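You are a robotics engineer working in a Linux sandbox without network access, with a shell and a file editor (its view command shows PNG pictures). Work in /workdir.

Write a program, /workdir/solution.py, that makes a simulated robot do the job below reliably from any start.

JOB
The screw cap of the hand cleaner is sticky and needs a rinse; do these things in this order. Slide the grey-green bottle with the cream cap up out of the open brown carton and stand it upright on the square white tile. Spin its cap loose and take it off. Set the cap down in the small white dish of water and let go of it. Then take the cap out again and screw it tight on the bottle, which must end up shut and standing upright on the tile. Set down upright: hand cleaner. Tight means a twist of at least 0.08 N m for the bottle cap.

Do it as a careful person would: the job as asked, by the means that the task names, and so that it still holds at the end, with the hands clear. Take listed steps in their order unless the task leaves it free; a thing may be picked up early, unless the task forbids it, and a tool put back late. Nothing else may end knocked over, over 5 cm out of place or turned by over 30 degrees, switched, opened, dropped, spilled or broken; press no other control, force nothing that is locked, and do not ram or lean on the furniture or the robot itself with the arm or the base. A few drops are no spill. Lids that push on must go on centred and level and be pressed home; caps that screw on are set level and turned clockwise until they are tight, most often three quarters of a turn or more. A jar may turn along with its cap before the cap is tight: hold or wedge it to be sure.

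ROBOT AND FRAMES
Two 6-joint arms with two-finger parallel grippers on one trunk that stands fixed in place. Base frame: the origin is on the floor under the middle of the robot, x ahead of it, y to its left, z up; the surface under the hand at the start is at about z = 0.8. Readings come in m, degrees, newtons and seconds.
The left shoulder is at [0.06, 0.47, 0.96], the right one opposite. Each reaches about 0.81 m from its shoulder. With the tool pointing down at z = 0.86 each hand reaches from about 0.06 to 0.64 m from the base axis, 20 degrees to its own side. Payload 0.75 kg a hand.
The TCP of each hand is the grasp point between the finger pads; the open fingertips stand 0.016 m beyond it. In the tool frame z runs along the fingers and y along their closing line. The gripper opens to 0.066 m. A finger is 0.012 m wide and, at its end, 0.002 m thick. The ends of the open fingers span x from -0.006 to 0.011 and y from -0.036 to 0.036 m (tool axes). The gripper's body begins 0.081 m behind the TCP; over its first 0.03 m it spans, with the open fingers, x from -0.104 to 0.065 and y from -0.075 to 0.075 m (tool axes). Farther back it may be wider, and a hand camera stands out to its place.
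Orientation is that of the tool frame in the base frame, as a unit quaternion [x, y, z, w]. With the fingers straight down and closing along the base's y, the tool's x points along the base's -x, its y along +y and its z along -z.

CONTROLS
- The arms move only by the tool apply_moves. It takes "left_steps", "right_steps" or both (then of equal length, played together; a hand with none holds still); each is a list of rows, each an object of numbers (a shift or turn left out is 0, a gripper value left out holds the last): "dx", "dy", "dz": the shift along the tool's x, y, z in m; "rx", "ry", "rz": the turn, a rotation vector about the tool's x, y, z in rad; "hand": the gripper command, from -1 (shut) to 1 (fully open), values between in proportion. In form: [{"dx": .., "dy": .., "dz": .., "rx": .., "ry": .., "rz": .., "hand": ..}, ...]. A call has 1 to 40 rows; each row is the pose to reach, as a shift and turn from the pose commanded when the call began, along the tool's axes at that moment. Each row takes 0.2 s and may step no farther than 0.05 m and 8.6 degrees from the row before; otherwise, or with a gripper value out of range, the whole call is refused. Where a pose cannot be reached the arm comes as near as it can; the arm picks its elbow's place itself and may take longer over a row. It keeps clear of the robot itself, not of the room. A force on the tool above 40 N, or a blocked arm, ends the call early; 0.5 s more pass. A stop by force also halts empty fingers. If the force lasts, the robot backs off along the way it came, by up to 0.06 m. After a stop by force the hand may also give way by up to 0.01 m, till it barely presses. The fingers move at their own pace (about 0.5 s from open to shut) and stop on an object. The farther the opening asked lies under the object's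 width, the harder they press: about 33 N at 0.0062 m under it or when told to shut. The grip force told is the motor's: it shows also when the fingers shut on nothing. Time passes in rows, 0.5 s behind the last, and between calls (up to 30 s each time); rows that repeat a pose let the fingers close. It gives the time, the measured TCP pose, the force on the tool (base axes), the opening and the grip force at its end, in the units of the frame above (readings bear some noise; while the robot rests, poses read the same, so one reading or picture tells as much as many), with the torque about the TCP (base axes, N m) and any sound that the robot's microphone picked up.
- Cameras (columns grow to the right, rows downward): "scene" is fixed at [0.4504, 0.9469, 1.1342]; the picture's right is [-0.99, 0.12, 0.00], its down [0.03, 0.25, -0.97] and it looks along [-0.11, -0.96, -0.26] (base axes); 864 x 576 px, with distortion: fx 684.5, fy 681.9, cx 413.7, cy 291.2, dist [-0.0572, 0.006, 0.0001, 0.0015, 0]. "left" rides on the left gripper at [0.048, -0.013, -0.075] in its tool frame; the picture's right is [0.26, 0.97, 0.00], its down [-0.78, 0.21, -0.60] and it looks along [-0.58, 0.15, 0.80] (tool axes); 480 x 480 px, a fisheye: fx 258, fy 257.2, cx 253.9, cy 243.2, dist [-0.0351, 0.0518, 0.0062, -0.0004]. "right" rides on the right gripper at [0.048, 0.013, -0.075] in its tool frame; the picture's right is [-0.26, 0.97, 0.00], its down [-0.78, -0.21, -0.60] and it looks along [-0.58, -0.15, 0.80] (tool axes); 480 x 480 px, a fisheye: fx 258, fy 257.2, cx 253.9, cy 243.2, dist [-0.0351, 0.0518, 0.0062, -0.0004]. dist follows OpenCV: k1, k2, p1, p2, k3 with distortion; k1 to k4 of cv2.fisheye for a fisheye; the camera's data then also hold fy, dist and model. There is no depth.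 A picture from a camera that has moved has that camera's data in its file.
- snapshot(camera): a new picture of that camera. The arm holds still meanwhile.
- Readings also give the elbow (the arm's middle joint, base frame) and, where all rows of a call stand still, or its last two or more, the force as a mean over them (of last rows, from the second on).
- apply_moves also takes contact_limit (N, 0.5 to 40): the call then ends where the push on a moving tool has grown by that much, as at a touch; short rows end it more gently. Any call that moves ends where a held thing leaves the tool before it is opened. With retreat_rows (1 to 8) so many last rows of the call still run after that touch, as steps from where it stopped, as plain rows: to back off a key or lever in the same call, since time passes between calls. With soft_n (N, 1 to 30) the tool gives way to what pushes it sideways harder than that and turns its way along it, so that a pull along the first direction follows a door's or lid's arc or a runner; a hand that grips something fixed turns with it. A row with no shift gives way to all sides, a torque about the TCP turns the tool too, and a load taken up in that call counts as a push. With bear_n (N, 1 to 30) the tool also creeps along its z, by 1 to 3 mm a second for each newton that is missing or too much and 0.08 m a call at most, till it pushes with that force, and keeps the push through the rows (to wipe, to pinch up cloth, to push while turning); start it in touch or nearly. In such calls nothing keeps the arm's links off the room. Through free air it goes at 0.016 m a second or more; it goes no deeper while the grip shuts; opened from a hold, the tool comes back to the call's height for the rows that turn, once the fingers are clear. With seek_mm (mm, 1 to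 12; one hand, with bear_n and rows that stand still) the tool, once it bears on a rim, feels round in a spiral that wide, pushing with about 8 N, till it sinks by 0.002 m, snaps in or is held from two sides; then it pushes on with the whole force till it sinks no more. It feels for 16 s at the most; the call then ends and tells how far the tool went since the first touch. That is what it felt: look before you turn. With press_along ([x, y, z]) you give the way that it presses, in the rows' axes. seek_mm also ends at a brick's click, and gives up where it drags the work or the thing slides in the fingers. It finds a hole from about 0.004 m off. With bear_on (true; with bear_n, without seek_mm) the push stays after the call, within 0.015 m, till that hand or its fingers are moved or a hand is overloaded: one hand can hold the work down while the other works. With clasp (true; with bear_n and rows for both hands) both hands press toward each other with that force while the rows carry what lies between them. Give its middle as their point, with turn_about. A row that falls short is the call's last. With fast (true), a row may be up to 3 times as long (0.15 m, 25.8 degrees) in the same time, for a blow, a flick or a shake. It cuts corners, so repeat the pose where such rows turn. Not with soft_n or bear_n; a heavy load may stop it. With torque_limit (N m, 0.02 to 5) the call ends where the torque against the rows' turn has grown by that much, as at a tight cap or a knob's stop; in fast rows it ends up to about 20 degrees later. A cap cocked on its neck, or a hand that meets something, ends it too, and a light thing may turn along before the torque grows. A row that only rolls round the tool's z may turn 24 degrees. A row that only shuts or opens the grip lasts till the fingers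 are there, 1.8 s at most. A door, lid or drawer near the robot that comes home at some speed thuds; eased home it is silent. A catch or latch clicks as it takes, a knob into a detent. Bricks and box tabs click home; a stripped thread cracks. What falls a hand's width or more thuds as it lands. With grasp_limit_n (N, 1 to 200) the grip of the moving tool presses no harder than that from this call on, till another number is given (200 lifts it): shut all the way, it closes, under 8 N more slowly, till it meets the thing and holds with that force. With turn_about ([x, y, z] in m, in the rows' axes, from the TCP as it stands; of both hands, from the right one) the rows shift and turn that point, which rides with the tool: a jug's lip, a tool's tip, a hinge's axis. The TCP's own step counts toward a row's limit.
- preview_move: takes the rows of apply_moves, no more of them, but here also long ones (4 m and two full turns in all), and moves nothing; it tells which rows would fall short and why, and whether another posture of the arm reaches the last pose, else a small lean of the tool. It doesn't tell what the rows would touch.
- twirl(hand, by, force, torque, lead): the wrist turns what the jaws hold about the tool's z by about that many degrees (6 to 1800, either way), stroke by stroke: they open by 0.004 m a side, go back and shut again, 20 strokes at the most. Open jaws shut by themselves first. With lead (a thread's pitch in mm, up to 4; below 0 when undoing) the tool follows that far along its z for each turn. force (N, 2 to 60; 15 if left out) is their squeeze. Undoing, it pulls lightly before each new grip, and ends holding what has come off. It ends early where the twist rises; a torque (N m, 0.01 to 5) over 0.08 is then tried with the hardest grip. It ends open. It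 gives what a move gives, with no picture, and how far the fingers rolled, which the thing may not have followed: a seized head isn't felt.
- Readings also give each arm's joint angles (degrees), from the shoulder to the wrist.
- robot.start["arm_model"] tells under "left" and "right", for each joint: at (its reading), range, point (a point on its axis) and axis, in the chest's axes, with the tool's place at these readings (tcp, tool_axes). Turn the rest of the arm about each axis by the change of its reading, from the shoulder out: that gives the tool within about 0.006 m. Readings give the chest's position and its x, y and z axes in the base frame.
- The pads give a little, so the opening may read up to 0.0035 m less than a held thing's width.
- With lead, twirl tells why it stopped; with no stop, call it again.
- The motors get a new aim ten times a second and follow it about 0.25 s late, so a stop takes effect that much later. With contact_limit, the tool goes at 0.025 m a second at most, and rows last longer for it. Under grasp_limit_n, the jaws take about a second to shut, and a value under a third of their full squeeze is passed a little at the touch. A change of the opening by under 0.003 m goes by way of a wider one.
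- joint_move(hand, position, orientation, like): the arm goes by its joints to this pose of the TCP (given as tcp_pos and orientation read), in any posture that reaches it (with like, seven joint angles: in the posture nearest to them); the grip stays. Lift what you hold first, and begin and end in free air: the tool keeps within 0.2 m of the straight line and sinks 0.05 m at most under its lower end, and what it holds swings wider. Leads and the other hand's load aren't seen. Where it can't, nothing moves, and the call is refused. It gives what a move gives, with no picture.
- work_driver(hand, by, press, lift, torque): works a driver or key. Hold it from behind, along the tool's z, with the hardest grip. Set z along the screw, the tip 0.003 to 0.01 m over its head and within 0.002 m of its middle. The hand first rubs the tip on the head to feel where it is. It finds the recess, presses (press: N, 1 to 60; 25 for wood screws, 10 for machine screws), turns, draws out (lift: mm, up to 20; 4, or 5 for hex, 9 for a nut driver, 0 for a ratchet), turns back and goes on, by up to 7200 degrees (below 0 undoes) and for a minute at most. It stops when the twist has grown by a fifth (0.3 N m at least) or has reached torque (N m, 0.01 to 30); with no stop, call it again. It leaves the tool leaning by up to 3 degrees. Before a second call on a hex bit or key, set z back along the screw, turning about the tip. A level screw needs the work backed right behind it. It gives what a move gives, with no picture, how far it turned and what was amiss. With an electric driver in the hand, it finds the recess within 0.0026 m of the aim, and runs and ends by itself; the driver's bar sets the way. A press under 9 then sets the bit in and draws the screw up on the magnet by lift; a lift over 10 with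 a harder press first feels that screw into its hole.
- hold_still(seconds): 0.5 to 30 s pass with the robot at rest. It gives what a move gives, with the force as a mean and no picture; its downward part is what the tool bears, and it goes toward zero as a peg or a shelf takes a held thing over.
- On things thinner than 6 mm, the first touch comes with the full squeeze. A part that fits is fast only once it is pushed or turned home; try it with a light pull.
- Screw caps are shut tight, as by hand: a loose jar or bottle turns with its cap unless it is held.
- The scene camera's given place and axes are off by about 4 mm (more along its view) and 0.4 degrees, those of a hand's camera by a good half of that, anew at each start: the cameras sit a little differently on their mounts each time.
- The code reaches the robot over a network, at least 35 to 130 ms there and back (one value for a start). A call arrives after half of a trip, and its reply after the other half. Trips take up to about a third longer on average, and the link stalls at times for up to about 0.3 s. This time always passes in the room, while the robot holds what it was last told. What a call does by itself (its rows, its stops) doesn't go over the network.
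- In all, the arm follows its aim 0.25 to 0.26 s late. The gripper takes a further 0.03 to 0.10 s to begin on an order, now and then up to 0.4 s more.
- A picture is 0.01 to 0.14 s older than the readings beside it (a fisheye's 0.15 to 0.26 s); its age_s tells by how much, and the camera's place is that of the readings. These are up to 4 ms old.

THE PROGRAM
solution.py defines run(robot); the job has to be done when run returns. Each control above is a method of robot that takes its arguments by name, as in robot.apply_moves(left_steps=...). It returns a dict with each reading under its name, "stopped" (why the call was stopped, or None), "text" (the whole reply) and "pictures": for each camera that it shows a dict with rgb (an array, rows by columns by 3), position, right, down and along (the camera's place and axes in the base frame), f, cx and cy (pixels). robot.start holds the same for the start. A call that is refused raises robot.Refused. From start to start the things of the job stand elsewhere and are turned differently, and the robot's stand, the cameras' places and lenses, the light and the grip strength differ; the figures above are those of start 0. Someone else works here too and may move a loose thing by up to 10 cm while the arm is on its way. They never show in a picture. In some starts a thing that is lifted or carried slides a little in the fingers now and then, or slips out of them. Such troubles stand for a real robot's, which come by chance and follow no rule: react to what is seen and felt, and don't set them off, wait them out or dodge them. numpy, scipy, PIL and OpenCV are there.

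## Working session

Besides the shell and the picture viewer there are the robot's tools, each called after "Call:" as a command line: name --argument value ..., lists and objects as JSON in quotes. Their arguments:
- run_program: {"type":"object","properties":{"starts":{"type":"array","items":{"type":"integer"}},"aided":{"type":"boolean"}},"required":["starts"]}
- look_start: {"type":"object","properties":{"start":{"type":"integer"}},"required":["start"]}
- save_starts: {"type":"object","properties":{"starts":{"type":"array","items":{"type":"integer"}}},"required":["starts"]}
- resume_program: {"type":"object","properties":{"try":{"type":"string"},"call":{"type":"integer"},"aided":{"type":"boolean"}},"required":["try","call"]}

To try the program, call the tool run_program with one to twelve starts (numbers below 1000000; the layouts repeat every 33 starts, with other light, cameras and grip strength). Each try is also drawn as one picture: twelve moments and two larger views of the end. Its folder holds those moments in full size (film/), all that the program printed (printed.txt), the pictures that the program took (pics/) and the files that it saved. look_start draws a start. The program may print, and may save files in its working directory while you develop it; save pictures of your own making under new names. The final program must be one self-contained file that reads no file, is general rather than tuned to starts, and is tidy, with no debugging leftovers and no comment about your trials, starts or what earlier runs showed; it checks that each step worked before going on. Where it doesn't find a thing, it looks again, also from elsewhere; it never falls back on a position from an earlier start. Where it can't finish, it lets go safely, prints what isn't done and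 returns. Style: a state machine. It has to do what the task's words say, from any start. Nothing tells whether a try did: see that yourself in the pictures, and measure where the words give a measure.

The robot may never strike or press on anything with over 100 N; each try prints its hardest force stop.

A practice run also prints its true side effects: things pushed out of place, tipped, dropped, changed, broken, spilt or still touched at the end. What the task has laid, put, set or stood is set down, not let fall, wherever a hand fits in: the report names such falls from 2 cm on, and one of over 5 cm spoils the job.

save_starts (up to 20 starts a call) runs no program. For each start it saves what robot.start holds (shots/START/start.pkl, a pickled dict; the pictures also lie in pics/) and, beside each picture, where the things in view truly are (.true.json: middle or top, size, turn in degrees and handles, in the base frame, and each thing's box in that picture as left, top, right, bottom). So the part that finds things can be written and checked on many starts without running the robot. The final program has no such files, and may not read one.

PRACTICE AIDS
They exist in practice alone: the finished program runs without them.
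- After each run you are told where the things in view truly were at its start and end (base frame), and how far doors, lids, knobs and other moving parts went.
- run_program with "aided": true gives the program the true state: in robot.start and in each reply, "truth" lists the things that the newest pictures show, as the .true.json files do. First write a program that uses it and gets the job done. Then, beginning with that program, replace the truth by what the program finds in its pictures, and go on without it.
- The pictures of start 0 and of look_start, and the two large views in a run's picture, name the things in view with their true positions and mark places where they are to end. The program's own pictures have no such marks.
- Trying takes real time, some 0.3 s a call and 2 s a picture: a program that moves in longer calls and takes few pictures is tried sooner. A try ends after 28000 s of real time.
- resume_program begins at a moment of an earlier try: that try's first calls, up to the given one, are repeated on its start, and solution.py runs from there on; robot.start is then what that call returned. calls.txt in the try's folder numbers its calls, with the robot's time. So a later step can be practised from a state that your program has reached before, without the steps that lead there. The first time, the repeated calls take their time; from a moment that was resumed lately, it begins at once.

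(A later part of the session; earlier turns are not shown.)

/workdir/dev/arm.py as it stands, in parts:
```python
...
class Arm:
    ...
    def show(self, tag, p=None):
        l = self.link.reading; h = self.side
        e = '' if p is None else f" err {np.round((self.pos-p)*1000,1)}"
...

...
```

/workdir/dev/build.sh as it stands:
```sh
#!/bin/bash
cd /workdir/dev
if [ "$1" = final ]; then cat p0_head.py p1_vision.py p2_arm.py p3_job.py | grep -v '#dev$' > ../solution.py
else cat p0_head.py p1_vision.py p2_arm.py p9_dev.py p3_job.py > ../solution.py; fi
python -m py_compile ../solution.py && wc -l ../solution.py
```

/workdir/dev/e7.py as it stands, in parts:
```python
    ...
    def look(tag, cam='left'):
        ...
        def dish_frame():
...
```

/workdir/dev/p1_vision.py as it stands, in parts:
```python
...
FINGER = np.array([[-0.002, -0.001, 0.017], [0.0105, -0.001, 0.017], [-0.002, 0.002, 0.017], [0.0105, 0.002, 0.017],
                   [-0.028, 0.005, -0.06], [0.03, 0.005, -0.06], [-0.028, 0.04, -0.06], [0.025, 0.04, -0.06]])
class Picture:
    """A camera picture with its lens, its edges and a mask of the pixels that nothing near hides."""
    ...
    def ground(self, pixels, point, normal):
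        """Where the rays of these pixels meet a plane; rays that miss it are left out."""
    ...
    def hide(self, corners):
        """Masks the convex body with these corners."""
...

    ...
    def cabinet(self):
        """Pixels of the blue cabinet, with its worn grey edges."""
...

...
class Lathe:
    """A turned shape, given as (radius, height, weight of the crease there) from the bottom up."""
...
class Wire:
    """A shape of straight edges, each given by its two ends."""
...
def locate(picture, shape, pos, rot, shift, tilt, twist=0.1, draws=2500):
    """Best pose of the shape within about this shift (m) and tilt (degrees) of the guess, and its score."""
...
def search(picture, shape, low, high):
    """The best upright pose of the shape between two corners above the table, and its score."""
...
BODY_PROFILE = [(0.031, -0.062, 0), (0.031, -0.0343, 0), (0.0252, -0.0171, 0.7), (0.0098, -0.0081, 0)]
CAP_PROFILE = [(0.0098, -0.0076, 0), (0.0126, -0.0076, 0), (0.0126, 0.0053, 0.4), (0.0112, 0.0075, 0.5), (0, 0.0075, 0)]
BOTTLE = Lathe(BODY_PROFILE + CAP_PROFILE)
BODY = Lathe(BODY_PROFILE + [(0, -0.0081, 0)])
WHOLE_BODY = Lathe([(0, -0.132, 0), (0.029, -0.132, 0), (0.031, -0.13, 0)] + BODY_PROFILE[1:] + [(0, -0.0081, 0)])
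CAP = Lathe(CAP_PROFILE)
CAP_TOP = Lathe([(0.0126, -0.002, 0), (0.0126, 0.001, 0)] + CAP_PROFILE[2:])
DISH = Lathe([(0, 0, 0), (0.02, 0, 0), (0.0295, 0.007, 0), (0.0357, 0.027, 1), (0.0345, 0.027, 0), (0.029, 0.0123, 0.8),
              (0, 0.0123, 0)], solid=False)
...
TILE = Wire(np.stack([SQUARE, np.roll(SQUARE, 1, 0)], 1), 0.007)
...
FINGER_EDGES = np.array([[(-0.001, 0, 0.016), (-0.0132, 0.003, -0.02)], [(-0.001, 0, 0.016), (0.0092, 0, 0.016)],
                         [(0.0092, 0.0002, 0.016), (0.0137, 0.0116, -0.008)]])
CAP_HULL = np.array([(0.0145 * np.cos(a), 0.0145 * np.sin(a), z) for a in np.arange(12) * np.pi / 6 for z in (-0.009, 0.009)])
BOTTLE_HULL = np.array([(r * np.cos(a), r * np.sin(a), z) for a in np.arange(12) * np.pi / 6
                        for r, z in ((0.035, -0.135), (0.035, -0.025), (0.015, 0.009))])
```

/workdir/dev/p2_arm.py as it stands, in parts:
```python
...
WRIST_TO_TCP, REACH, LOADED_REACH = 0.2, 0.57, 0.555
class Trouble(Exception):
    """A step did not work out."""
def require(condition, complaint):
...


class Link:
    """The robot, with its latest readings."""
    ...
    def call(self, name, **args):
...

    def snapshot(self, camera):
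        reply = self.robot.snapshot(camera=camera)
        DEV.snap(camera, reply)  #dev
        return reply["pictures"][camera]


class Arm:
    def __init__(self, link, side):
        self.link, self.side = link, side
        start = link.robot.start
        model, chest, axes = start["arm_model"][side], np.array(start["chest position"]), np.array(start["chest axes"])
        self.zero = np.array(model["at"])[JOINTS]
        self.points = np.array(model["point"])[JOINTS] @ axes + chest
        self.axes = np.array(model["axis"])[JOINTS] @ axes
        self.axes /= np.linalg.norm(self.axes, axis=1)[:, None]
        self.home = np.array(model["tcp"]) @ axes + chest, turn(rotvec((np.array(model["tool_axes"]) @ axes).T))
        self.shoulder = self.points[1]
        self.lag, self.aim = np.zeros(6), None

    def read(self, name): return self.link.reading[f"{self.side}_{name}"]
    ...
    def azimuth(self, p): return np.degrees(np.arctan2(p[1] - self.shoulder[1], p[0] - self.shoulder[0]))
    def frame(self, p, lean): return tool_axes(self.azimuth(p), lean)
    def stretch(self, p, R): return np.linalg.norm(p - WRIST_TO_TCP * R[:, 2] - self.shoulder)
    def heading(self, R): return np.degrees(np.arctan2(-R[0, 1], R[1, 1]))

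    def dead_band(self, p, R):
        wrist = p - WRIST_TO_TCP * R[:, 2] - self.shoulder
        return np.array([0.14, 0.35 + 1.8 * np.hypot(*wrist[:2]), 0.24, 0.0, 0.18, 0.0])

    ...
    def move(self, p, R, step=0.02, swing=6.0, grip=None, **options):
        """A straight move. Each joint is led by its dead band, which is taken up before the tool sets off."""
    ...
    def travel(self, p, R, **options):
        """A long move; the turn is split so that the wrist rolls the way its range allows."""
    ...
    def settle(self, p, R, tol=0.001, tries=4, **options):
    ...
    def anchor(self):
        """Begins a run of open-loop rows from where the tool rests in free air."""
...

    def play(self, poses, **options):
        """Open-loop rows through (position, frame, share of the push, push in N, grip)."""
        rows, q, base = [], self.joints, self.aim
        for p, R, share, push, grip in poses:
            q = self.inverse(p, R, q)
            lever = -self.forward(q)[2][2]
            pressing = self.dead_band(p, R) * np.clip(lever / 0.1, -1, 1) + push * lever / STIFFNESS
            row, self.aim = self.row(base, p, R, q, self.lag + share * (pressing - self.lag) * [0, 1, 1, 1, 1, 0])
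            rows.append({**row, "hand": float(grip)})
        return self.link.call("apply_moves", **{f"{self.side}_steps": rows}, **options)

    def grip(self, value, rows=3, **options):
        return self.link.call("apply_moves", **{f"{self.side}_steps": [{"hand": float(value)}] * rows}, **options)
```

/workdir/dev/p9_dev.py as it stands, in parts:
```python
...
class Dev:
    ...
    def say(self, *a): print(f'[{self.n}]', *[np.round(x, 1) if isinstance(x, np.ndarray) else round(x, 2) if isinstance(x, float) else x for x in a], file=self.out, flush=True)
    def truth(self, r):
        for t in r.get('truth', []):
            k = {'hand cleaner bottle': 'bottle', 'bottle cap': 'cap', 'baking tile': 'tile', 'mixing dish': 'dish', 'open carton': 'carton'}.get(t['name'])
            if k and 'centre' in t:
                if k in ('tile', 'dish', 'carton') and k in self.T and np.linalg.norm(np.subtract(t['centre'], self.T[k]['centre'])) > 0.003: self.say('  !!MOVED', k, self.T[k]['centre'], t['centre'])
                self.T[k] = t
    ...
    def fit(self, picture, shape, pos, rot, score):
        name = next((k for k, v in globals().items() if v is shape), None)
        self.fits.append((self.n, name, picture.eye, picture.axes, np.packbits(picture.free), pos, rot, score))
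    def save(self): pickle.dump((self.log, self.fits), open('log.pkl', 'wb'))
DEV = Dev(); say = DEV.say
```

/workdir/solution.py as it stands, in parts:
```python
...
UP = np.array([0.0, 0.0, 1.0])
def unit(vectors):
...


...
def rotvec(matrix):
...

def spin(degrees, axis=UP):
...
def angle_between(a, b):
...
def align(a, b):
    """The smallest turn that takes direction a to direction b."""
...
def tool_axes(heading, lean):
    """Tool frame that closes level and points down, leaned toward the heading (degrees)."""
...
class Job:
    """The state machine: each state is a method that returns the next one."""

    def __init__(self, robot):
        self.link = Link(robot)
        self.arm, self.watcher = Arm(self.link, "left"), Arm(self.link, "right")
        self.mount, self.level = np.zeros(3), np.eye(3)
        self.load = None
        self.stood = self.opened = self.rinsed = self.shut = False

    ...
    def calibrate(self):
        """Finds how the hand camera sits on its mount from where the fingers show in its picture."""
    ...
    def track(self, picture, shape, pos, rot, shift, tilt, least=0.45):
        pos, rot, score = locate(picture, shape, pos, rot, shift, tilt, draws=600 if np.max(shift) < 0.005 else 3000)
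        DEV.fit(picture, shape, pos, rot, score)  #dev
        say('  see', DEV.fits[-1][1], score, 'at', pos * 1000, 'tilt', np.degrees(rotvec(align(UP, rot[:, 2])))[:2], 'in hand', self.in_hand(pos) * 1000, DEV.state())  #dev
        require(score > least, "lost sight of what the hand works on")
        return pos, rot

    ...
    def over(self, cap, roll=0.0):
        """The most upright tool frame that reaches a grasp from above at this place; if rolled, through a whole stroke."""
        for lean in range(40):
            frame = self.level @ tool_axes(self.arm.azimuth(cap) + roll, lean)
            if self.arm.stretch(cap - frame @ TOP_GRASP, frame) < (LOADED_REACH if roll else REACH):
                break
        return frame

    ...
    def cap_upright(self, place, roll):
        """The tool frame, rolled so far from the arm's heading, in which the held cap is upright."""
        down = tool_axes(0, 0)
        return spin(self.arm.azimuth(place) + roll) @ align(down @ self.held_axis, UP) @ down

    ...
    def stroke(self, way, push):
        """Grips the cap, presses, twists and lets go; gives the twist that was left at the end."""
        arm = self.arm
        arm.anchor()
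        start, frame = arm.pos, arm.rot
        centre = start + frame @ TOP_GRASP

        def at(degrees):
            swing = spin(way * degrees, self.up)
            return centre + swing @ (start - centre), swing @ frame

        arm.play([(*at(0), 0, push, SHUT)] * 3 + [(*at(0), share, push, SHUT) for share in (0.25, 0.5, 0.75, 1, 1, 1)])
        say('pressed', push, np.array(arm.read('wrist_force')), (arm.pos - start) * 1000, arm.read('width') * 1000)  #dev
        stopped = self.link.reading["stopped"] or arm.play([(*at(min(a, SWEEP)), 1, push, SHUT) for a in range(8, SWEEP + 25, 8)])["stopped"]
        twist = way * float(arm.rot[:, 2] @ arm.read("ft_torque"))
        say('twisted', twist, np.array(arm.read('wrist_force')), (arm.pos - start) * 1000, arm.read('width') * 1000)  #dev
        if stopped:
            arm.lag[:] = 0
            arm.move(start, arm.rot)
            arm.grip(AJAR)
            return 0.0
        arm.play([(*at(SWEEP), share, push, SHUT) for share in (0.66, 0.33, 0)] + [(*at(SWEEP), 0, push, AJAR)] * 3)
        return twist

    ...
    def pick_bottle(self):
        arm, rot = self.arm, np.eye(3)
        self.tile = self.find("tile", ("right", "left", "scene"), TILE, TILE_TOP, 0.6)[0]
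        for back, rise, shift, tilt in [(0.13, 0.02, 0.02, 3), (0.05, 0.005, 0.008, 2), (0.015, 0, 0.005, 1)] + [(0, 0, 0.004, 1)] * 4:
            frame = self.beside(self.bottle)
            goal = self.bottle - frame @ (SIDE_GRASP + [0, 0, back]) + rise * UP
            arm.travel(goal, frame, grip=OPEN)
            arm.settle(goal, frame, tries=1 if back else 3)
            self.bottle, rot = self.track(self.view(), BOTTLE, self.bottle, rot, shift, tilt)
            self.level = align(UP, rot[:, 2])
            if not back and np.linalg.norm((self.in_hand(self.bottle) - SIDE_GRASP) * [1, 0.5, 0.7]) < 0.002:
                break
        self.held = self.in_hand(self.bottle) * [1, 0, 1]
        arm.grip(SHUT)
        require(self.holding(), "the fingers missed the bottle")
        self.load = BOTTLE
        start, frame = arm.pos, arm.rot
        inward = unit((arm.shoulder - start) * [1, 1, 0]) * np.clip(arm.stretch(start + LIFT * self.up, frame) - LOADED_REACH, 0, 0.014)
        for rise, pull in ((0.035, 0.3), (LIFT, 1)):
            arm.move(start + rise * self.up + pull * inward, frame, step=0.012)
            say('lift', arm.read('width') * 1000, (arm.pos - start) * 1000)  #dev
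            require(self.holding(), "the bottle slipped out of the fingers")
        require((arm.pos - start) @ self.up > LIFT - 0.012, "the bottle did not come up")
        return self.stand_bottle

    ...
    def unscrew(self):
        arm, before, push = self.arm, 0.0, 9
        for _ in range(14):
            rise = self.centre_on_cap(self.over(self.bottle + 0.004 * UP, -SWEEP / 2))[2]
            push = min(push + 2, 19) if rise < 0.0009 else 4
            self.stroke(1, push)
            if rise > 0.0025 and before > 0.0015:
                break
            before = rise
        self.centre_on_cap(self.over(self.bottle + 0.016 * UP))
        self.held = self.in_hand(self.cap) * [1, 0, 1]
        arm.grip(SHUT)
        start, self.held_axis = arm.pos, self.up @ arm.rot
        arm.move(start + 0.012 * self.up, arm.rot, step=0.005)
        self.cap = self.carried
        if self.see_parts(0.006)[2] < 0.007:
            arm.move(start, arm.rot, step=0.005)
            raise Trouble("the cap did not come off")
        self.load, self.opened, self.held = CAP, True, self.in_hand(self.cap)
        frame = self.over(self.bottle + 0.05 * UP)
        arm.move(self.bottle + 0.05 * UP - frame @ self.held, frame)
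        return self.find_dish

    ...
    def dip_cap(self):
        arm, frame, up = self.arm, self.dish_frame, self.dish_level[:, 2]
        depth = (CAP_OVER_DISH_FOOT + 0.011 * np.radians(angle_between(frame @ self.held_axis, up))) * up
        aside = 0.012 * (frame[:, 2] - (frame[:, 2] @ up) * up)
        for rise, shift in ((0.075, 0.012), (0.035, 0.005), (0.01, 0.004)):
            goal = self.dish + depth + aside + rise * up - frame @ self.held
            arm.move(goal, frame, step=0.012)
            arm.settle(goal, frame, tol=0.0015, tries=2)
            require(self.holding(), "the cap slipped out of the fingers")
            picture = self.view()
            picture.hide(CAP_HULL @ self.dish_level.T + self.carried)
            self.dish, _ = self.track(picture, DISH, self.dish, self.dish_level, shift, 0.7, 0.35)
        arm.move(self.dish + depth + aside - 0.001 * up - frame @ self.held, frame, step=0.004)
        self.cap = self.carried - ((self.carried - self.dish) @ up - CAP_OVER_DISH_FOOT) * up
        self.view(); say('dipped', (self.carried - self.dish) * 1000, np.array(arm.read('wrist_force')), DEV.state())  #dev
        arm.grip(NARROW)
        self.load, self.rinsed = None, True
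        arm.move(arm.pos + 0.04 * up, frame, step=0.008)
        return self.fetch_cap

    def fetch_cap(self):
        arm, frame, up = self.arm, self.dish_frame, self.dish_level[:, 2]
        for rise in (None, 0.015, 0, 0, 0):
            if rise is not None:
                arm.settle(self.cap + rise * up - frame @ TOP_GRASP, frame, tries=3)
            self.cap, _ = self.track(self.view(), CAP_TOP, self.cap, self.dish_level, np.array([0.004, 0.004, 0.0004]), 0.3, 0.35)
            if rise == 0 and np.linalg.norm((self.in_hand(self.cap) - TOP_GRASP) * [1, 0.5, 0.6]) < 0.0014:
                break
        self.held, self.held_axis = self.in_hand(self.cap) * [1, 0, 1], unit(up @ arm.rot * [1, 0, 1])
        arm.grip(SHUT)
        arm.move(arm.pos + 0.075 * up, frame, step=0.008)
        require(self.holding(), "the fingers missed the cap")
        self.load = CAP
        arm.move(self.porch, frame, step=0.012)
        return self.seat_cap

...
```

```bash
cd /workdir/dev && cp p3_job.py old_p3_job_v2.py && cat > p3_job.py <<'E'

TABLE, TILE_TOP, CAP_HEIGHT, CAP_OVER_FOOT, CAP_OVER_DISH_FOOT = 0.8, 0.806, 0.937, 0.132, 0.0115
WORK_AREA = (0.28, -0.28), (0.7, 0.56)
SCENE = [("scene", None, 0, 0)]
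POSTS = {"left": [("left", (0.33, 0.33, 1.15), -50, 28), ("left", (0.38, 0.3, 1.2), -70, 25)],
         "right": [("right", (0.28, -0.18, 1.15), 58, 35), ("right", (0.3, -0.1, 1.2), 62, 25)]}
LOOKOUTS = [("left", (0.36, 0.26, 1.1), -8, 18), ("left", (0.34, 0.14, 1.1), -25, 18), ("left", (0.33, 0.37, 1.06), 10, 12)]
SIDE_GRASP, TOP_GRASP = np.array([0.005, 0.0, 0.009]), np.array([0.0008, 0.0, 0.012])
OPEN, AJAR, NARROW, SHUT = 1.0, 0.15, -0.04, -1.0
LIFT, SWEEP, ON_TILE, PATIENCE = 0.105, 72, 0.046, 10
GRIPPER = np.array([(x, y, z) for xs, ys, zs in (((-0.027, 0, 0.027), (-0.05, 0.05), (-0.05,)),
                                                 ((-0.02, 0.02), (-0.075, -0.05, -0.025, 0.025, 0.05, 0.075), (-0.07, -0.095)),
                                                 ((0.04, 0.063), (-0.025, 0.0), (-0.07, -0.092)),
                                                 ((-0.06, -0.08, -0.1, -0.122), (-0.025, 0.025), (-0.09, -0.13)))
                    for x in xs for y in ys for z in zs])


class Job:
    """The state machine: each state is a method that returns the next one."""

    def __init__(self, robot):
        self.link = Link(robot)
        self.arms = {side: Arm(self.link, side) for side in ("left", "right")}
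        self.arm, self.level = self.arms["left"], np.eye(3)
        self.load, self.cap_state, self.setbacks = None, "tight", 0
        self.stood = self.rinsed = False

    # Seeing

    def view(self, arm=None):
        arm = arm or self.arm
        picture = Picture(self.link.snapshot(arm.side), arm.mount)
        for side in (1, -1):
            picture.hide((FINGER + [0, arm.read("width") / 2, 0]) * [1, side, 1] @ arm.rot.T + arm.pos)
        if self.load is CAP and arm is self.arm:
            picture.hide(CAP_HULL @ align(UP, arm.rot @ self.held_axis).T + self.carried)
        return picture

    def visit(self, side, place, heading, lean):
        arm = self.arms[side]
        if np.linalg.norm(arm.pos - place) > 0.02:
            arm.travel(np.array(place), tool_axes(heading, lean), step=0.03, grip=SHUT if self.load and arm is self.arm else OPEN)
        return arm

    def views(self, viewpoints):
        for viewpoint in viewpoints:
            yield Picture(self.link.snapshot("scene")) if viewpoint in SCENE else self.view(self.visit(*viewpoint))

    def track(self, picture, shape, pos, rot, shift, tilt, least=0.35):
        """The pose of a thing that lies close to where it is expected."""
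        pos, rot, score = locate(picture, shape, pos, rot, shift, tilt, draws=600 if np.max(shift) < 0.005 else 3000)
        DEV.see(self, picture, shape, pos, rot, score)  #dev
        require(score > least, "lost sight of what the hand works on")
        return pos, rot

    def scan(self, picture, shape, height, least, near=None):
        """The pose of a thing anywhere in the work area or round a place; None if it does not show."""
        low, high = WORK_AREA if near is None else (near[:2] - 0.12, near[:2] + 0.12)
        pos, rot, score = search(picture, shape, (*low, height), high)
        DEV.see(self, picture, shape, pos, rot, score, 'scan')  #dev
        return (pos, rot) if score > least else None

    def spot_bottle(self):
        found = self.scan(self.view(), BODY if self.cap_state == "off" else BOTTLE, CAP_HEIGHT, 0.52, self.bottle)
        require(found, "the bottle is not where it was")
        self.bottle, self.level = found[0], align(UP, found[1][:, 2])

    def see_parts(self, shift=0.003, gap=None):
        """The cap's offset from its tight place on the bottle; with a gap, both are known to share an axis."""
        load, self.load = self.load, None
        picture, self.load = self.view(), load
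        if gap is not None:
            self.bottle, rot = self.track(picture, capped(gap), self.bottle, self.level, shift, 1.5)
            self.level, self.cap = align(UP, rot[:, 2]), self.bottle + gap * rot[:, 2]
        self.cap, rot = self.track(picture, CAP, self.cap, self.level, 0.003, 0.3)
        picture.hide(CAP_HULL @ rot.T + self.cap)
        self.bottle, _ = self.track(picture, BODY, self.bottle, self.level, shift, 0.3)
        say('  gap', (self.cap - self.bottle) @ self.level * 1000)  #dev
        return (self.cap - self.bottle) @ self.level

    # Hand

    @property
    def up(self):
        return self.level[:, 2]

    @property
    def carried(self):
        return self.arm.pos + self.arm.rot @ self.held

    def in_hand(self, point):
        return self.arm.rot.T @ (point - self.arm.pos)

    def holding(self):
        return 0.018 < self.arm.read("width") < 0.028

    def check_load(self):
        require(self.holding(), f"the {'cap' if self.load is CAP else 'bottle'} slipped out of the fingers")

    def take(self, load, centre, up):
        """Shuts the fingers and notes how the load lies in them and where it can be put back."""
        self.held, self.held_axis = self.in_hand(centre) * [1, 0, 1], up @ self.arm.rot
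        self.arm.grip(SHUT)
        require(self.holding(), "the fingers missed the cap")
        self.load, self.rest = load, (self.arm.pos, self.arm.rot)

    def let_go(self, opening):
        self.arm.grip(opening)
        self.load = None

    def put_back(self):
        """Takes the load to where it last had support."""
        arm, (place, frame) = self.arm, self.rest
        if np.linalg.norm((arm.pos - place)[:2]) > 0.025:
            height = max(arm.pos[2], 1.0)
            arm.move(np.r_[arm.pos[:2], height], arm.rot)
            arm.travel(np.r_[place[:2], height], frame)
        arm.move(place, frame, step=0.008)

    def back_off(self):
        """Leaves the work along the fingers, then inward and up."""
        arm = self.arm
        if arm.pos[2] < 1.0:
            arm.move(arm.pos - 0.04 * arm.rot[:, 2], arm.rot, step=0.012)
            inward = unit((arm.shoulder - arm.pos)[:2]) * np.clip(arm.distance(arm.pos) - 0.33, 0, 0.09)
            arm.move(np.r_[arm.pos[:2] + inward, max(arm.pos[2], 1.01)], arm.rot)

    def over(self, cap, roll=0.0):
        """The most upright tool frame that reaches a grasp from above at this place; if rolled, through a whole stroke."""
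        for lean in range(40):
            frame = self.level @ tool_axes(self.arm.azimuth(cap) + roll, lean)
            if self.arm.stretch(cap - frame @ TOP_GRASP, frame) < (LOADED_REACH if roll else REACH):
                break
        return frame

    def beside(self, cap, goal):
        """A leaning tool frame that can carry the bottle to the goal, turned aside so that the wrist stays bent."""
        arm = self.arm
        for lean in range(40, 79):
            frames = [self.level @ tool_axes(arm.azimuth(place) + arm.sign * aside, lean) for place, aside in ((cap, 15), (goal, 25))]
            if max(arm.stretch(place + LIFT * self.up - frame @ SIDE_GRASP, frame)
                   for place, frame in zip((cap, goal), frames)) < LOADED_REACH - 0.01:
                break
        return frames[0]

    def cap_upright(self, place, roll):
        """The tool frame, rolled so far from the arm's heading, in which the held cap is upright."""
        down = tool_axes(0, 0)
        return spin(self.arm.azimuth(place) + roll) @ align(down @ self.held_axis, UP) @ down

    def centre_on_cap(self, rise, roll):
        """Brings the open fingers round the cap on the bottle; gives how far it stands above its tight place."""
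        for _ in range(5):
            frame = self.over(self.bottle + rise * UP, roll)
            self.arm.settle(self.cap - frame @ TOP_GRASP, frame, tries=3, swing=8, grip=AJAR)
            gap = self.see_parts(gap=np.clip((self.cap - self.bottle) @ self.up, 0, 0.007))[2]
            if np.linalg.norm((self.in_hand(self.cap) - TOP_GRASP) * [1, 0.7, 0.6]) < 0.0014:
                break
        return gap

    def stroke(self, way, push):
        """Grips the cap, presses the bottle onto the tile, twists and lets go."""
        arm = self.arm
        arm.anchor()
        start, frame = arm.pos, arm.rot
        centre = start + frame @ TOP_GRASP

        def at(degrees):
            swing = spin(way * degrees, self.up)
            return centre + swing @ (start - centre), swing @ frame

        arm.play([(*at(0), 0, push, SHUT)] * 3 + [(*at(0), share, push, SHUT) for share in (0.25, 0.5, 0.75, 1, 1, 1)])
        require(self.holding(), "the fingers missed the cap")
        arm.play([(*at(min(a, SWEEP)), 1, push, SHUT) for a in range(8, SWEEP + 25, 8)])
        say('  twisted', push, way * float(arm.rot[:, 2] @ arm.read("ft_torque")), np.array(arm.read('wrist_force')), (arm.pos - start) * 1000, arm.read('width') * 1000)  #dev
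        arm.play([(*at(SWEEP), share, push, SHUT) for share in (0.66, 0.33, 0)] + [(*at(SWEEP), 0, push, AJAR)] * 3)

    def inset(self):
        """The place on the tile, from its middle, that brings a far bottle nearer to the twisting arm."""
        left = self.arms["left"]
        wish = unit((left.shoulder - self.tile) * [1, 1, 0]) * max(left.distance(self.tile) - 0.51, 0) * (not self.rinsed)
        return self.tile_rot @ np.clip(wish @ self.tile_rot, -0.027, 0.027) * [1, 1, 0]

    def miss(self):
        """How far the hovering bottle is from over its place on the tile, as the idle hand or the scene camera sees it."""
        for picture in self.views(POSTS["right" if self.arm.side == "left" else "left"][:1] + SCENE):
            found = self.scan(picture, TILE, TILE_TOP, 0.58, self.tile)
            if found:
                self.tile, self.tile_rot = found
                level = align(UP, self.tile_rot[:, 2])
                centre, _, score = locate(picture, WHOLE_BODY, self.carried + (self.tile[2] - TILE_TOP) * UP, level, 0.02, 2)
                DEV.see(self, picture, WHOLE_BODY, centre, _, score)  #dev
                if score > 0.6:
                    return (self.tile + self.inset() - centre) @ level * [1, 1, 0]
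                break
        return (self.tile + self.inset() - self.carried) * [1, 1, 0]

    # States

    def prepare(self):
        for side, arm in self.arms.items():
            if not arm.calibrate(self.link.robot.start["pictures"][side]):
                self.visit(*POSTS[side][0]).calibrate(self.link.snapshot(side))
        return self.survey

    def survey(self):
        """With both hands drawn back, sees where the bottle stands and picks the step that is due."""
        near, far = (POSTS[side] for side in (("left", "right") if self.stood else ("right", "left")))
        self.visit(*POSTS["right"][0]), self.visit(*POSTS["left"][0])
        for picture in self.views([near[0], far[0], *SCENE, near[1], far[1]]):
            bottle = self.scan(picture, BODY if self.cap_state == "off" else BOTTLE, CAP_HEIGHT, 0.55)
            if bottle:
                picture.hide(BOTTLE_HULL @ bottle[1].T + bottle[0])
                tile = self.scan(picture, TILE, TILE_TOP, 0.6)
                if tile:
                    break
        else:
            raise Trouble("cannot find the bottle and the tile")
        self.visit(*POSTS["right"][0]), self.visit(*POSTS["left"][0])
        (self.tile, self.tile_rot), self.bottle, self.level = tile, np.r_[bottle[0][:2], CAP_HEIGHT], np.eye(3)
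        eye, foot = ((point - self.tile) @ self.tile_rot for point in (picture.eye, bottle[0] - CAP_OVER_FOOT * self.tile_rot[:, 2]))
        self.off_tile = np.abs(eye + (foot - eye) * eye[2] / (eye[2] - foot[2]))[:2].max()
        say('  off tile', self.off_tile * 1000, 'true', DEV.off_tile())  #dev
        self.stood = self.off_tile < ON_TILE or self.cap_state != "tight"
        if not self.stood:
            self.arm = min(self.arms.values(), key=lambda arm: max(arm.distance(self.bottle), arm.distance(self.tile)))
            return self.pick_bottle
        self.arm = self.arms["left"]
        return None if self.rinsed and self.cap_state == "tight" else self.face_bottle

    def pick_bottle(self):
        arm = self.arm
        for back, rise, shift, tilt in [(0.15, 0.03, 0, 0), (0.06, 0.005, 0.008, 2), (0.015, 0, 0.005, 1)] + [(0, 0, 0.004, 1)] * 4:
            frame = self.beside(self.bottle, np.r_[(self.tile + self.inset())[:2], self.bottle[2]])
            goal = self.bottle - frame @ (SIDE_GRASP + [0, 0, back]) + rise * UP
            arm.travel(goal, frame, grip=OPEN)
            arm.settle(goal, frame, tries=1 if back else 3)
            if not shift:
                self.spot_bottle()
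                continue
            self.bottle, rot = self.track(self.view(), BOTTLE, self.bottle, self.level, shift, tilt, 0.52)
            self.level = align(UP, rot[:, 2])
            if not back and np.linalg.norm((self.in_hand(self.bottle) - SIDE_GRASP) * [1, 0.5, 0.7]) < 0.002:
                break
        self.take(BOTTLE, self.bottle, self.up)
        return self.lift_bottle

    def lift_bottle(self):
        arm, (start, frame) = self.arm, self.rest
        self.lift = LIFT if self.off_tile > 0.09 else 0.03
        inward = unit((arm.shoulder - start) * [1, 1, 0]) * np.clip(arm.stretch(start + self.lift * self.up, frame) - LOADED_REACH, 0, 0.014)
        for share in (0.33, 1):
            arm.move(start + share * (self.lift * self.up + inward), frame, step=0.012)
            say('  lift', arm.read('width') * 1000, (arm.pos - start) * 1000, arm.stretch(arm.pos, arm.rot) * 1000)  #dev
            self.check_load()
        centre, rot = self.track(self.view(), BOTTLE, self.carried, self.level, 0.004, 2, 0.5)
        self.held, self.held_axis = self.in_hand(centre), rot[:, 2] @ arm.rot
        require((centre - self.bottle) @ self.up > self.lift - 0.015, "the bottle did not come up")
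        return self.stand_bottle

    def stand_bottle(self):
        arm = self.arm
        spot = np.r_[(self.tile + self.inset())[:2], self.bottle[2] + 0.002]
        upright = align(arm.rot @ self.held_axis, self.up) @ arm.rot
        frame = spin(arm.azimuth(spot) + arm.sign * 25 - arm.heading(upright)) @ upright
        for rise in (self.lift, 0.03, 0.03, 0.03):
            arm.move(spot - frame @ self.held + rise * UP, frame, step=0.015)
            self.check_load()
            self.rest, miss = (spot - frame @ self.held, frame), self.miss()
            say('  miss', miss * 1000, 'true', 'tile' in DEV.T and (np.subtract(DEV.T['tile']['centre'], DEV.T['bottle']['centre']) + self.inset()) * 1000, 'stretch', arm.stretch(arm.pos, arm.rot) * 1000)  #dev
            spot[:2] = (self.carried + miss)[:2]
            if rise < 0.04 and np.linalg.norm(miss) < 0.012:
                break
        for rise in (0.012, 0.003, -0.003, -0.009, -0.015, -0.021):
            before = arm.pos[2]
            arm.move(spot - frame @ self.held + rise * UP, frame, step=0.008)
            say('  down', rise * 1000, (self.carried - spot) * 1000, np.array(arm.read('wrist_force')))  #dev
            self.check_load()
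            if rise < 0 and before - arm.pos[2] < 0.003:
                break
        self.let_go(OPEN)
        self.stood = True
        self.back_off()
        return self.survey

    def face_bottle(self):
        arm = self.arm
        for rise, shift, tilt in [(0.08, 0, 0), (0.04, 0.006, 2)] + [(0.015, 0.004, 1)] * (not self.load):
            frame = self.over(self.bottle + rise * self.up)
            goal = self.bottle + rise * self.up - frame @ TOP_GRASP
            arm.travel(goal, frame)
            arm.settle(goal, frame, tries=1)
            if not shift:
                self.spot_bottle()
                continue
            self.bottle, rot = self.track(self.view(), BODY if self.cap_state == "off" else BOTTLE, self.bottle, self.level, shift, tilt, 0.5)
            self.level = align(UP, rot[:, 2])
        self.cap = self.bottle + 0.002 * (self.cap_state == "loose") * self.up
        if self.cap_state == "off":
            return self.seat_cap if self.load and self.rinsed else self.find_dish
        return self.tighten if self.rinsed else self.unscrew

    def unscrew(self):
        """While the cap stays down, the bottle turns along with it, and each stroke presses harder."""
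        push, free = 9, 0
        for _ in range(16):
            gap = self.centre_on_cap(0.004, -SWEEP / 2)
            if self.cap_state == "tight":
                self.cap_state, self.tight_gap = "loose", np.clip(gap, -0.0005, 0.0005)
            push = min(push + 2, 19) if gap - self.tight_gap < 0.0009 else 4
            self.stroke(1, push)
            free += gap - self.tight_gap > 0.0023
            if free == 2:
                return self.lift_cap
        raise Trouble("the cap does not come loose")

    def lift_cap(self):
        arm = self.arm
        self.centre_on_cap(0.016, 0)
        self.take(BOTTLE, self.cap, self.up)
        arm.move(arm.pos + 0.012 * self.up, arm.rot, step=0.005)
        require(self.holding(), "the cap slipped out of the fingers")
        self.cap = self.carried
        require(self.see_parts(0.006)[2] > 0.007, "the cap did not come off")
        self.load, self.cap_state, self.held = CAP, "off", self.in_hand(self.cap)
        frame = self.over(self.bottle + 0.05 * UP)
        arm.move(self.bottle + 0.05 * UP - frame @ self.held, frame)
        return self.seat_cap if self.rinsed else self.find_dish

    def find_dish(self):
        arm = self.arm
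        self.dish_place = next(filter(None, (self.scan(picture, DISH, TABLE, 0.7) for picture in self.views(LOOKOUTS + SCENE))), None)
        require(self.dish_place, "cannot find the dish")
        self.dish = self.dish_place[0]
        outward = unit((self.dish - arm.shoulder) * [1, 1, 0])
        arm.travel(np.r_[(self.dish - 0.09 * outward)[:2], 1.0], arm.frame(self.dish, 30))
        picture = self.view()
        found = self.scan(picture, DISH, TABLE, 0.65, self.dish)
        require(found, "the dish is not where it was")
        self.dish, rot = found
        walls = picture.ground(picture.cabinet(), self.dish, rot[:, 2]) - self.dish
        walls = walls[np.abs(np.linalg.norm(walls, axis=1) - 0.14) < 0.1, :2]
        swing = spin(arm.azimuth(self.dish) - arm.azimuth(self.bottle))
        self.dish_level = swing @ self.level @ swing.T
        self.porch = np.r_[(self.dish - 0.09 * outward)[:2], 1.0]

        def frame(roll, tip):
            return spin(tip, np.cross(outward, UP)) @ self.cap_upright(self.dish, roll)

        def room(roll, tip):
            body = (GRIPPER - self.held) @ frame(roll, tip).T
            to_bottle = np.linalg.norm(body[:, :2] + (self.dish - self.bottle)[:2], axis=1).min() - 0.035
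            to_walls = np.linalg.norm(body[:, None, :2] - walls, axis=2).min(initial=1)
            to_reach = 0.03 + 2 * (REACH - arm.stretch(self.dish + 0.085 * UP, frame(roll, tip)))
            slant = angle_between(-frame(roll, tip)[:, 2], UP)
            return min(0.03, to_bottle, to_walls, to_reach) - 2e-5 * abs(roll) - 3e-4 * tip - 1e-3 * max(slant - 12, 0)

        choice = max(((roll, tip) for roll in range(-160, 161, 5) for tip in (0, 4, 8, 12)), key=lambda option: room(*option))
        self.dish_frame = self.dish_level @ frame(*choice)
        say('  room', choice, room(*choice) * 1000, len(walls), len(walls) and walls[np.linalg.norm(walls, axis=1).argmin()] * 1000, 'slant', angle_between(-self.dish_frame[:, 2], UP))  #dev
        arm.travel(self.porch, self.dish_frame)
        return self.dip_cap

    def dip_cap(self):
        arm, frame, up = self.arm, self.dish_frame, self.dish_level[:, 2]
        depth = (CAP_OVER_DISH_FOOT + 0.011 * np.radians(angle_between(frame @ self.held_axis, up))) * up
        aside = 0.012 * (frame[:, 2] - (frame[:, 2] @ up) * up)
        for rise, shift, least in ((0.075, 0.012, 0.55), (0.035, 0.005, 0.45), (0.01, 0.004, 0.35)):
            goal = self.dish + depth + aside + rise * up - frame @ self.held
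            arm.move(goal, frame, step=0.012)
            arm.settle(goal, frame, tol=0.0015, tries=2)
            self.check_load()
            self.dish, _ = self.track(self.view(), DISH, self.dish, self.dish_level, shift, 0.7, least)
        self.rest = self.dish + depth + aside - 0.001 * up - frame @ self.held, frame
        arm.move(*self.rest, step=0.004)
        self.cap = self.carried - ((self.carried - self.dish) @ up - CAP_OVER_DISH_FOOT) * up
        say('  dipped', (self.carried - self.dish) * 1000, np.array(arm.read('wrist_force')), arm.read('width') * 1000)  #dev
        self.let_go(NARROW)
        arm.move(arm.pos + 0.04 * up, frame, step=0.008)
        return self.fetch_cap

    def fetch_cap(self):
        arm, frame, up = self.arm, self.dish_frame, self.dish_level[:, 2]
        for rise in (None, 0.015, 0, 0, 0):
            if rise is not None:
                arm.settle(self.cap + rise * up - frame @ TOP_GRASP, frame, tries=3)
            self.cap, _ = self.track(self.view(), CAP_TOP, self.cap, self.dish_level, np.array([0.004, 0.004, 0.0004]), 0.3)
            self.rinsed = True
            if rise == 0 and np.linalg.norm((self.in_hand(self.cap) - TOP_GRASP) * [1, 0.5, 0.6]) < 0.0014:
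                break
        self.take(CAP, self.cap, unit(up - (up @ arm.rot[:, 1]) * arm.rot[:, 1]))
        arm.move(arm.pos + 0.075 * up, frame, step=0.008)
        self.check_load()
        arm.move(self.porch, frame, step=0.012)
        self.check_load()
        return self.face_bottle

    def seat_cap(self):
        arm = self.arm
        frames = [self.level @ self.cap_upright(self.bottle, roll) for roll in (0, 50, -50, 100, -100, 150, -150)]
        frame = min(frames, key=lambda frame: max(arm.stretch(self.bottle + 0.028 * UP, frame), REACH))
        high = align(frame[:, 2], self.over(self.bottle + 0.045 * UP)[:, 2]) @ frame
        arm.travel(self.bottle + 0.045 * UP - high @ self.held, high)
        say('  slant', angle_between(-frame[:, 2], UP), 'stretch', arm.stretch(self.bottle + 0.028 * UP, frame) * 1000)  #dev
        for rise, shift in [(0.026, 0.008), (0.018, 0.005)] + [(0.015, 0.003)] * 8:
            arm.settle(self.bottle + rise * self.up - frame @ self.held, frame, tol=0.0006, tries=3)
            self.check_load()
            self.cap = self.carried
            gap = self.see_parts(shift)
            self.held = self.in_hand(self.cap)
            if rise < 0.016 and np.hypot(*gap[:2]) < 0.0009:
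                break
        arm.move(arm.pos + (0.002 - gap[2]) * self.up, arm.rot, step=0.003)
        self.cap = self.carried
        gap = self.see_parts()
        require(gap[2] < 0.0045 and np.hypot(*gap[:2]) < 0.003, "the cap did not go onto the neck")
        self.let_go(AJAR)
        self.cap_state = "loose"
        return self.tighten

    def tighten(self):
        """Turns the cap home, then on, pressing harder than it took to undo it, until it sinks no more."""
        gaps, hard = [], 0
        for _ in range(14):
            gaps.append(self.centre_on_cap(0.004, SWEEP / 2) - self.tight_gap)
            if gaps[-1] > 0.0045:
                return self.lift_cap
            if hard >= 2 and gaps[-1] < 0.0008 and gaps[-3] - gaps[-1] < 0.0005:
                self.cap_state = "tight"
                self.let_go(OPEN)
                self.back_off()
                return self.survey
            hard += gaps[-1] < 0.0012
            self.stroke(-1, min(12 + 2 * hard, 18) if gaps[-1] < 0.0012 else 5)
        raise Trouble("the cap does not get tight")

    def recover(self):
        """Frees the hand, unless it has the cap, and starts over from a fresh look."""
        for arm in self.arms.values():
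            arm.lag[:] = 0
        if self.load is BOTTLE and self.holding():
            self.put_back()
        if self.load is not CAP or not self.holding():
            self.let_go(NARROW if self.arm.pos[2] < 0.9 else OPEN)
        self.back_off()
        return self.survey

    def give_up(self):
        if self.load and self.holding():
            self.put_back()
        self.let_go(NARROW if self.arm.pos[2] < 0.9 else OPEN)
        self.back_off()

    def setback(self, trouble):
        self.setbacks += 1
        print(f"Setback: {trouble}.")
        say('SETBACK', trouble, traceback.format_exc() if not isinstance(trouble, Trouble) else ''); self.link.snapshot('scene'); self.link.snapshot(self.arm.side); say(DEV.state())  #dev
        if self.cap_state == 'off' and not self.holding(): return None  #dev
        return self.recover if self.setbacks <= PATIENCE else self.give_up if self.setbacks <= PATIENCE + 2 else None

    def report(self):
        steps = {"standing the bottle on the tile": self.stood, "rinsing the cap": self.rinsed,
                 "shutting the bottle": self.cap_state == "tight"}
        missing = [step for step, done in steps.items() if not done]
        print("Not done: " + ", ".join(missing) + "." if missing else "The cap is rinsed and tight, and the bottle stands on the tile.")


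def run(robot):
    job = Job(robot)
    DEV.truth(robot.start)  #dev
    state = job.prepare
    while state:
        try:
            say('==', state.__name__, job.arm.side, job.link.reading['time'])  #dev
            state = state()
        except (Trouble, robot.Refused, ValueError) as trouble:
            state = job.setback(trouble)
        except Exception: say(traceback.format_exc()); print(traceback.format_exc()); state = None  #dev
    job.report()
    DEV.save()  #dev
E
sed -i 's/PATIENCE = 0.105, 72, 0.046, 10/PATIENCE = 0.105, 72, 0.046, 4/' p3_job.py
python - <<'E'
s=open('p2_arm.py').read()
s=s.replace('''        self.link, self.side = link, side
''','''        self.link, self.side, self.sign = link, side, 1 if side == "left" else -1
''')
s=s.replace('''        self.lag, self.aim = np.zeros(6), None
''','''        self.lag, self.aim, self.mount = np.zeros(6), None, np.zeros(3)
''')
s=s.replace('''    def frame(self, p, lean)''','''    def distance(self, p): return np.linalg.norm((p - self.shoulder)[:2])
    def frame(self, p, lean)''')
s=s.replace('''    def dead_band(''','''    def calibrate(self, data):
        """Finds how the hand camera sits on its mount from where the fingers show in its picture."""
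        picture, edges = Picture(data), FINGER_EDGES + [0, self.read("width") / 2, 0]
        fingers = Wire(np.vstack([edges, edges * [1, -1, 1]]), 0.0015)
        pos, _, score = locate(picture, fingers, self.pos, self.rot, 0.0025, 0.05, 0.05, 900)
        if score > 0.7:
            self.mount = picture.axes @ (self.pos - pos)
        say('mount', self.mount * 1000, score)  #dev
        return score > 0.7

    def dead_band(''')
s=s.replace('''        return self.link.call("apply_moves", **{f"{self.side}_steps": rows}, **options)

    def grip''','''        require(not self.link.call("apply_moves", **{f"{self.side}_steps": rows})["stopped"], "the arm was stopped")

    def grip''').replace("def play(self, poses, **options)","def play(self, poses)")
open('p2_arm.py','w').write(s)
s=open('p1_vision.py').read()
s=s.replace('''BOTTLE = Lathe(BODY_PROFILE + CAP_PROFILE)
''','''

def capped(gap):
    """The bottle with its cap so far above its tight place."""
    return Lathe(BODY_PROFILE + [(r, z + gap, crease) for r, z, crease in CAP_PROFILE])


BOTTLE = capped(0)
''')
open('p1_vision.py','w').write(s)
s=open('p9_dev.py').read()
s=s.replace('''    def save(self)''','''    def see(self, job, picture, shape, pos, rot, score, word='see'):
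        if pos is None: return self.say('  ' + word, next((k for k, v in globals().items() if v is shape), 'BOTTLE'), 'nothing')
        self.fit(picture, shape, pos, rot, score); name = self.fits[-1][1]
        t = self.T.get({'TILE': 'tile', 'DISH': 'dish'}.get(name))
        self.say('  ' + word, name, score, (pos * 1000).round().astype(int), 'tilt', np.degrees(rotvec(align(UP, rot[:, 2])))[:2], 'hand', job.in_hand(pos) * 1000, t['centre'] if t else self.state())
    def off_tile(self):
        if 'tile' in self.T and 'bottle' in self.T: return (np.subtract(self.T['bottle']['centre'], self.T['tile']['centre']) @ spin(self.T['tile']['yaw']))[:2] * 1000
    def save(self)''').replace("if v is shape), None)","if v is shape), 'BOTTLE')")
s=s.replace("if k in ('tile', 'dish', 'carton') and k in self.T and np.linalg.norm(np.subtract(t['centre'], self.T[k]['centre'])) > 0.003","if k in ('tile', 'dish', 'carton') and k in self.T and np.linalg.norm(np.subtract(t['centre'], self.T[k]['centre'])) > 0.004")
open('p9_dev.py','w').write(s)
E
./build.sh; python -m pyflakes ../solution.py 2>&1 | head
```

```text
955 ../solution.py
python3.13: No module named pyflakes
```

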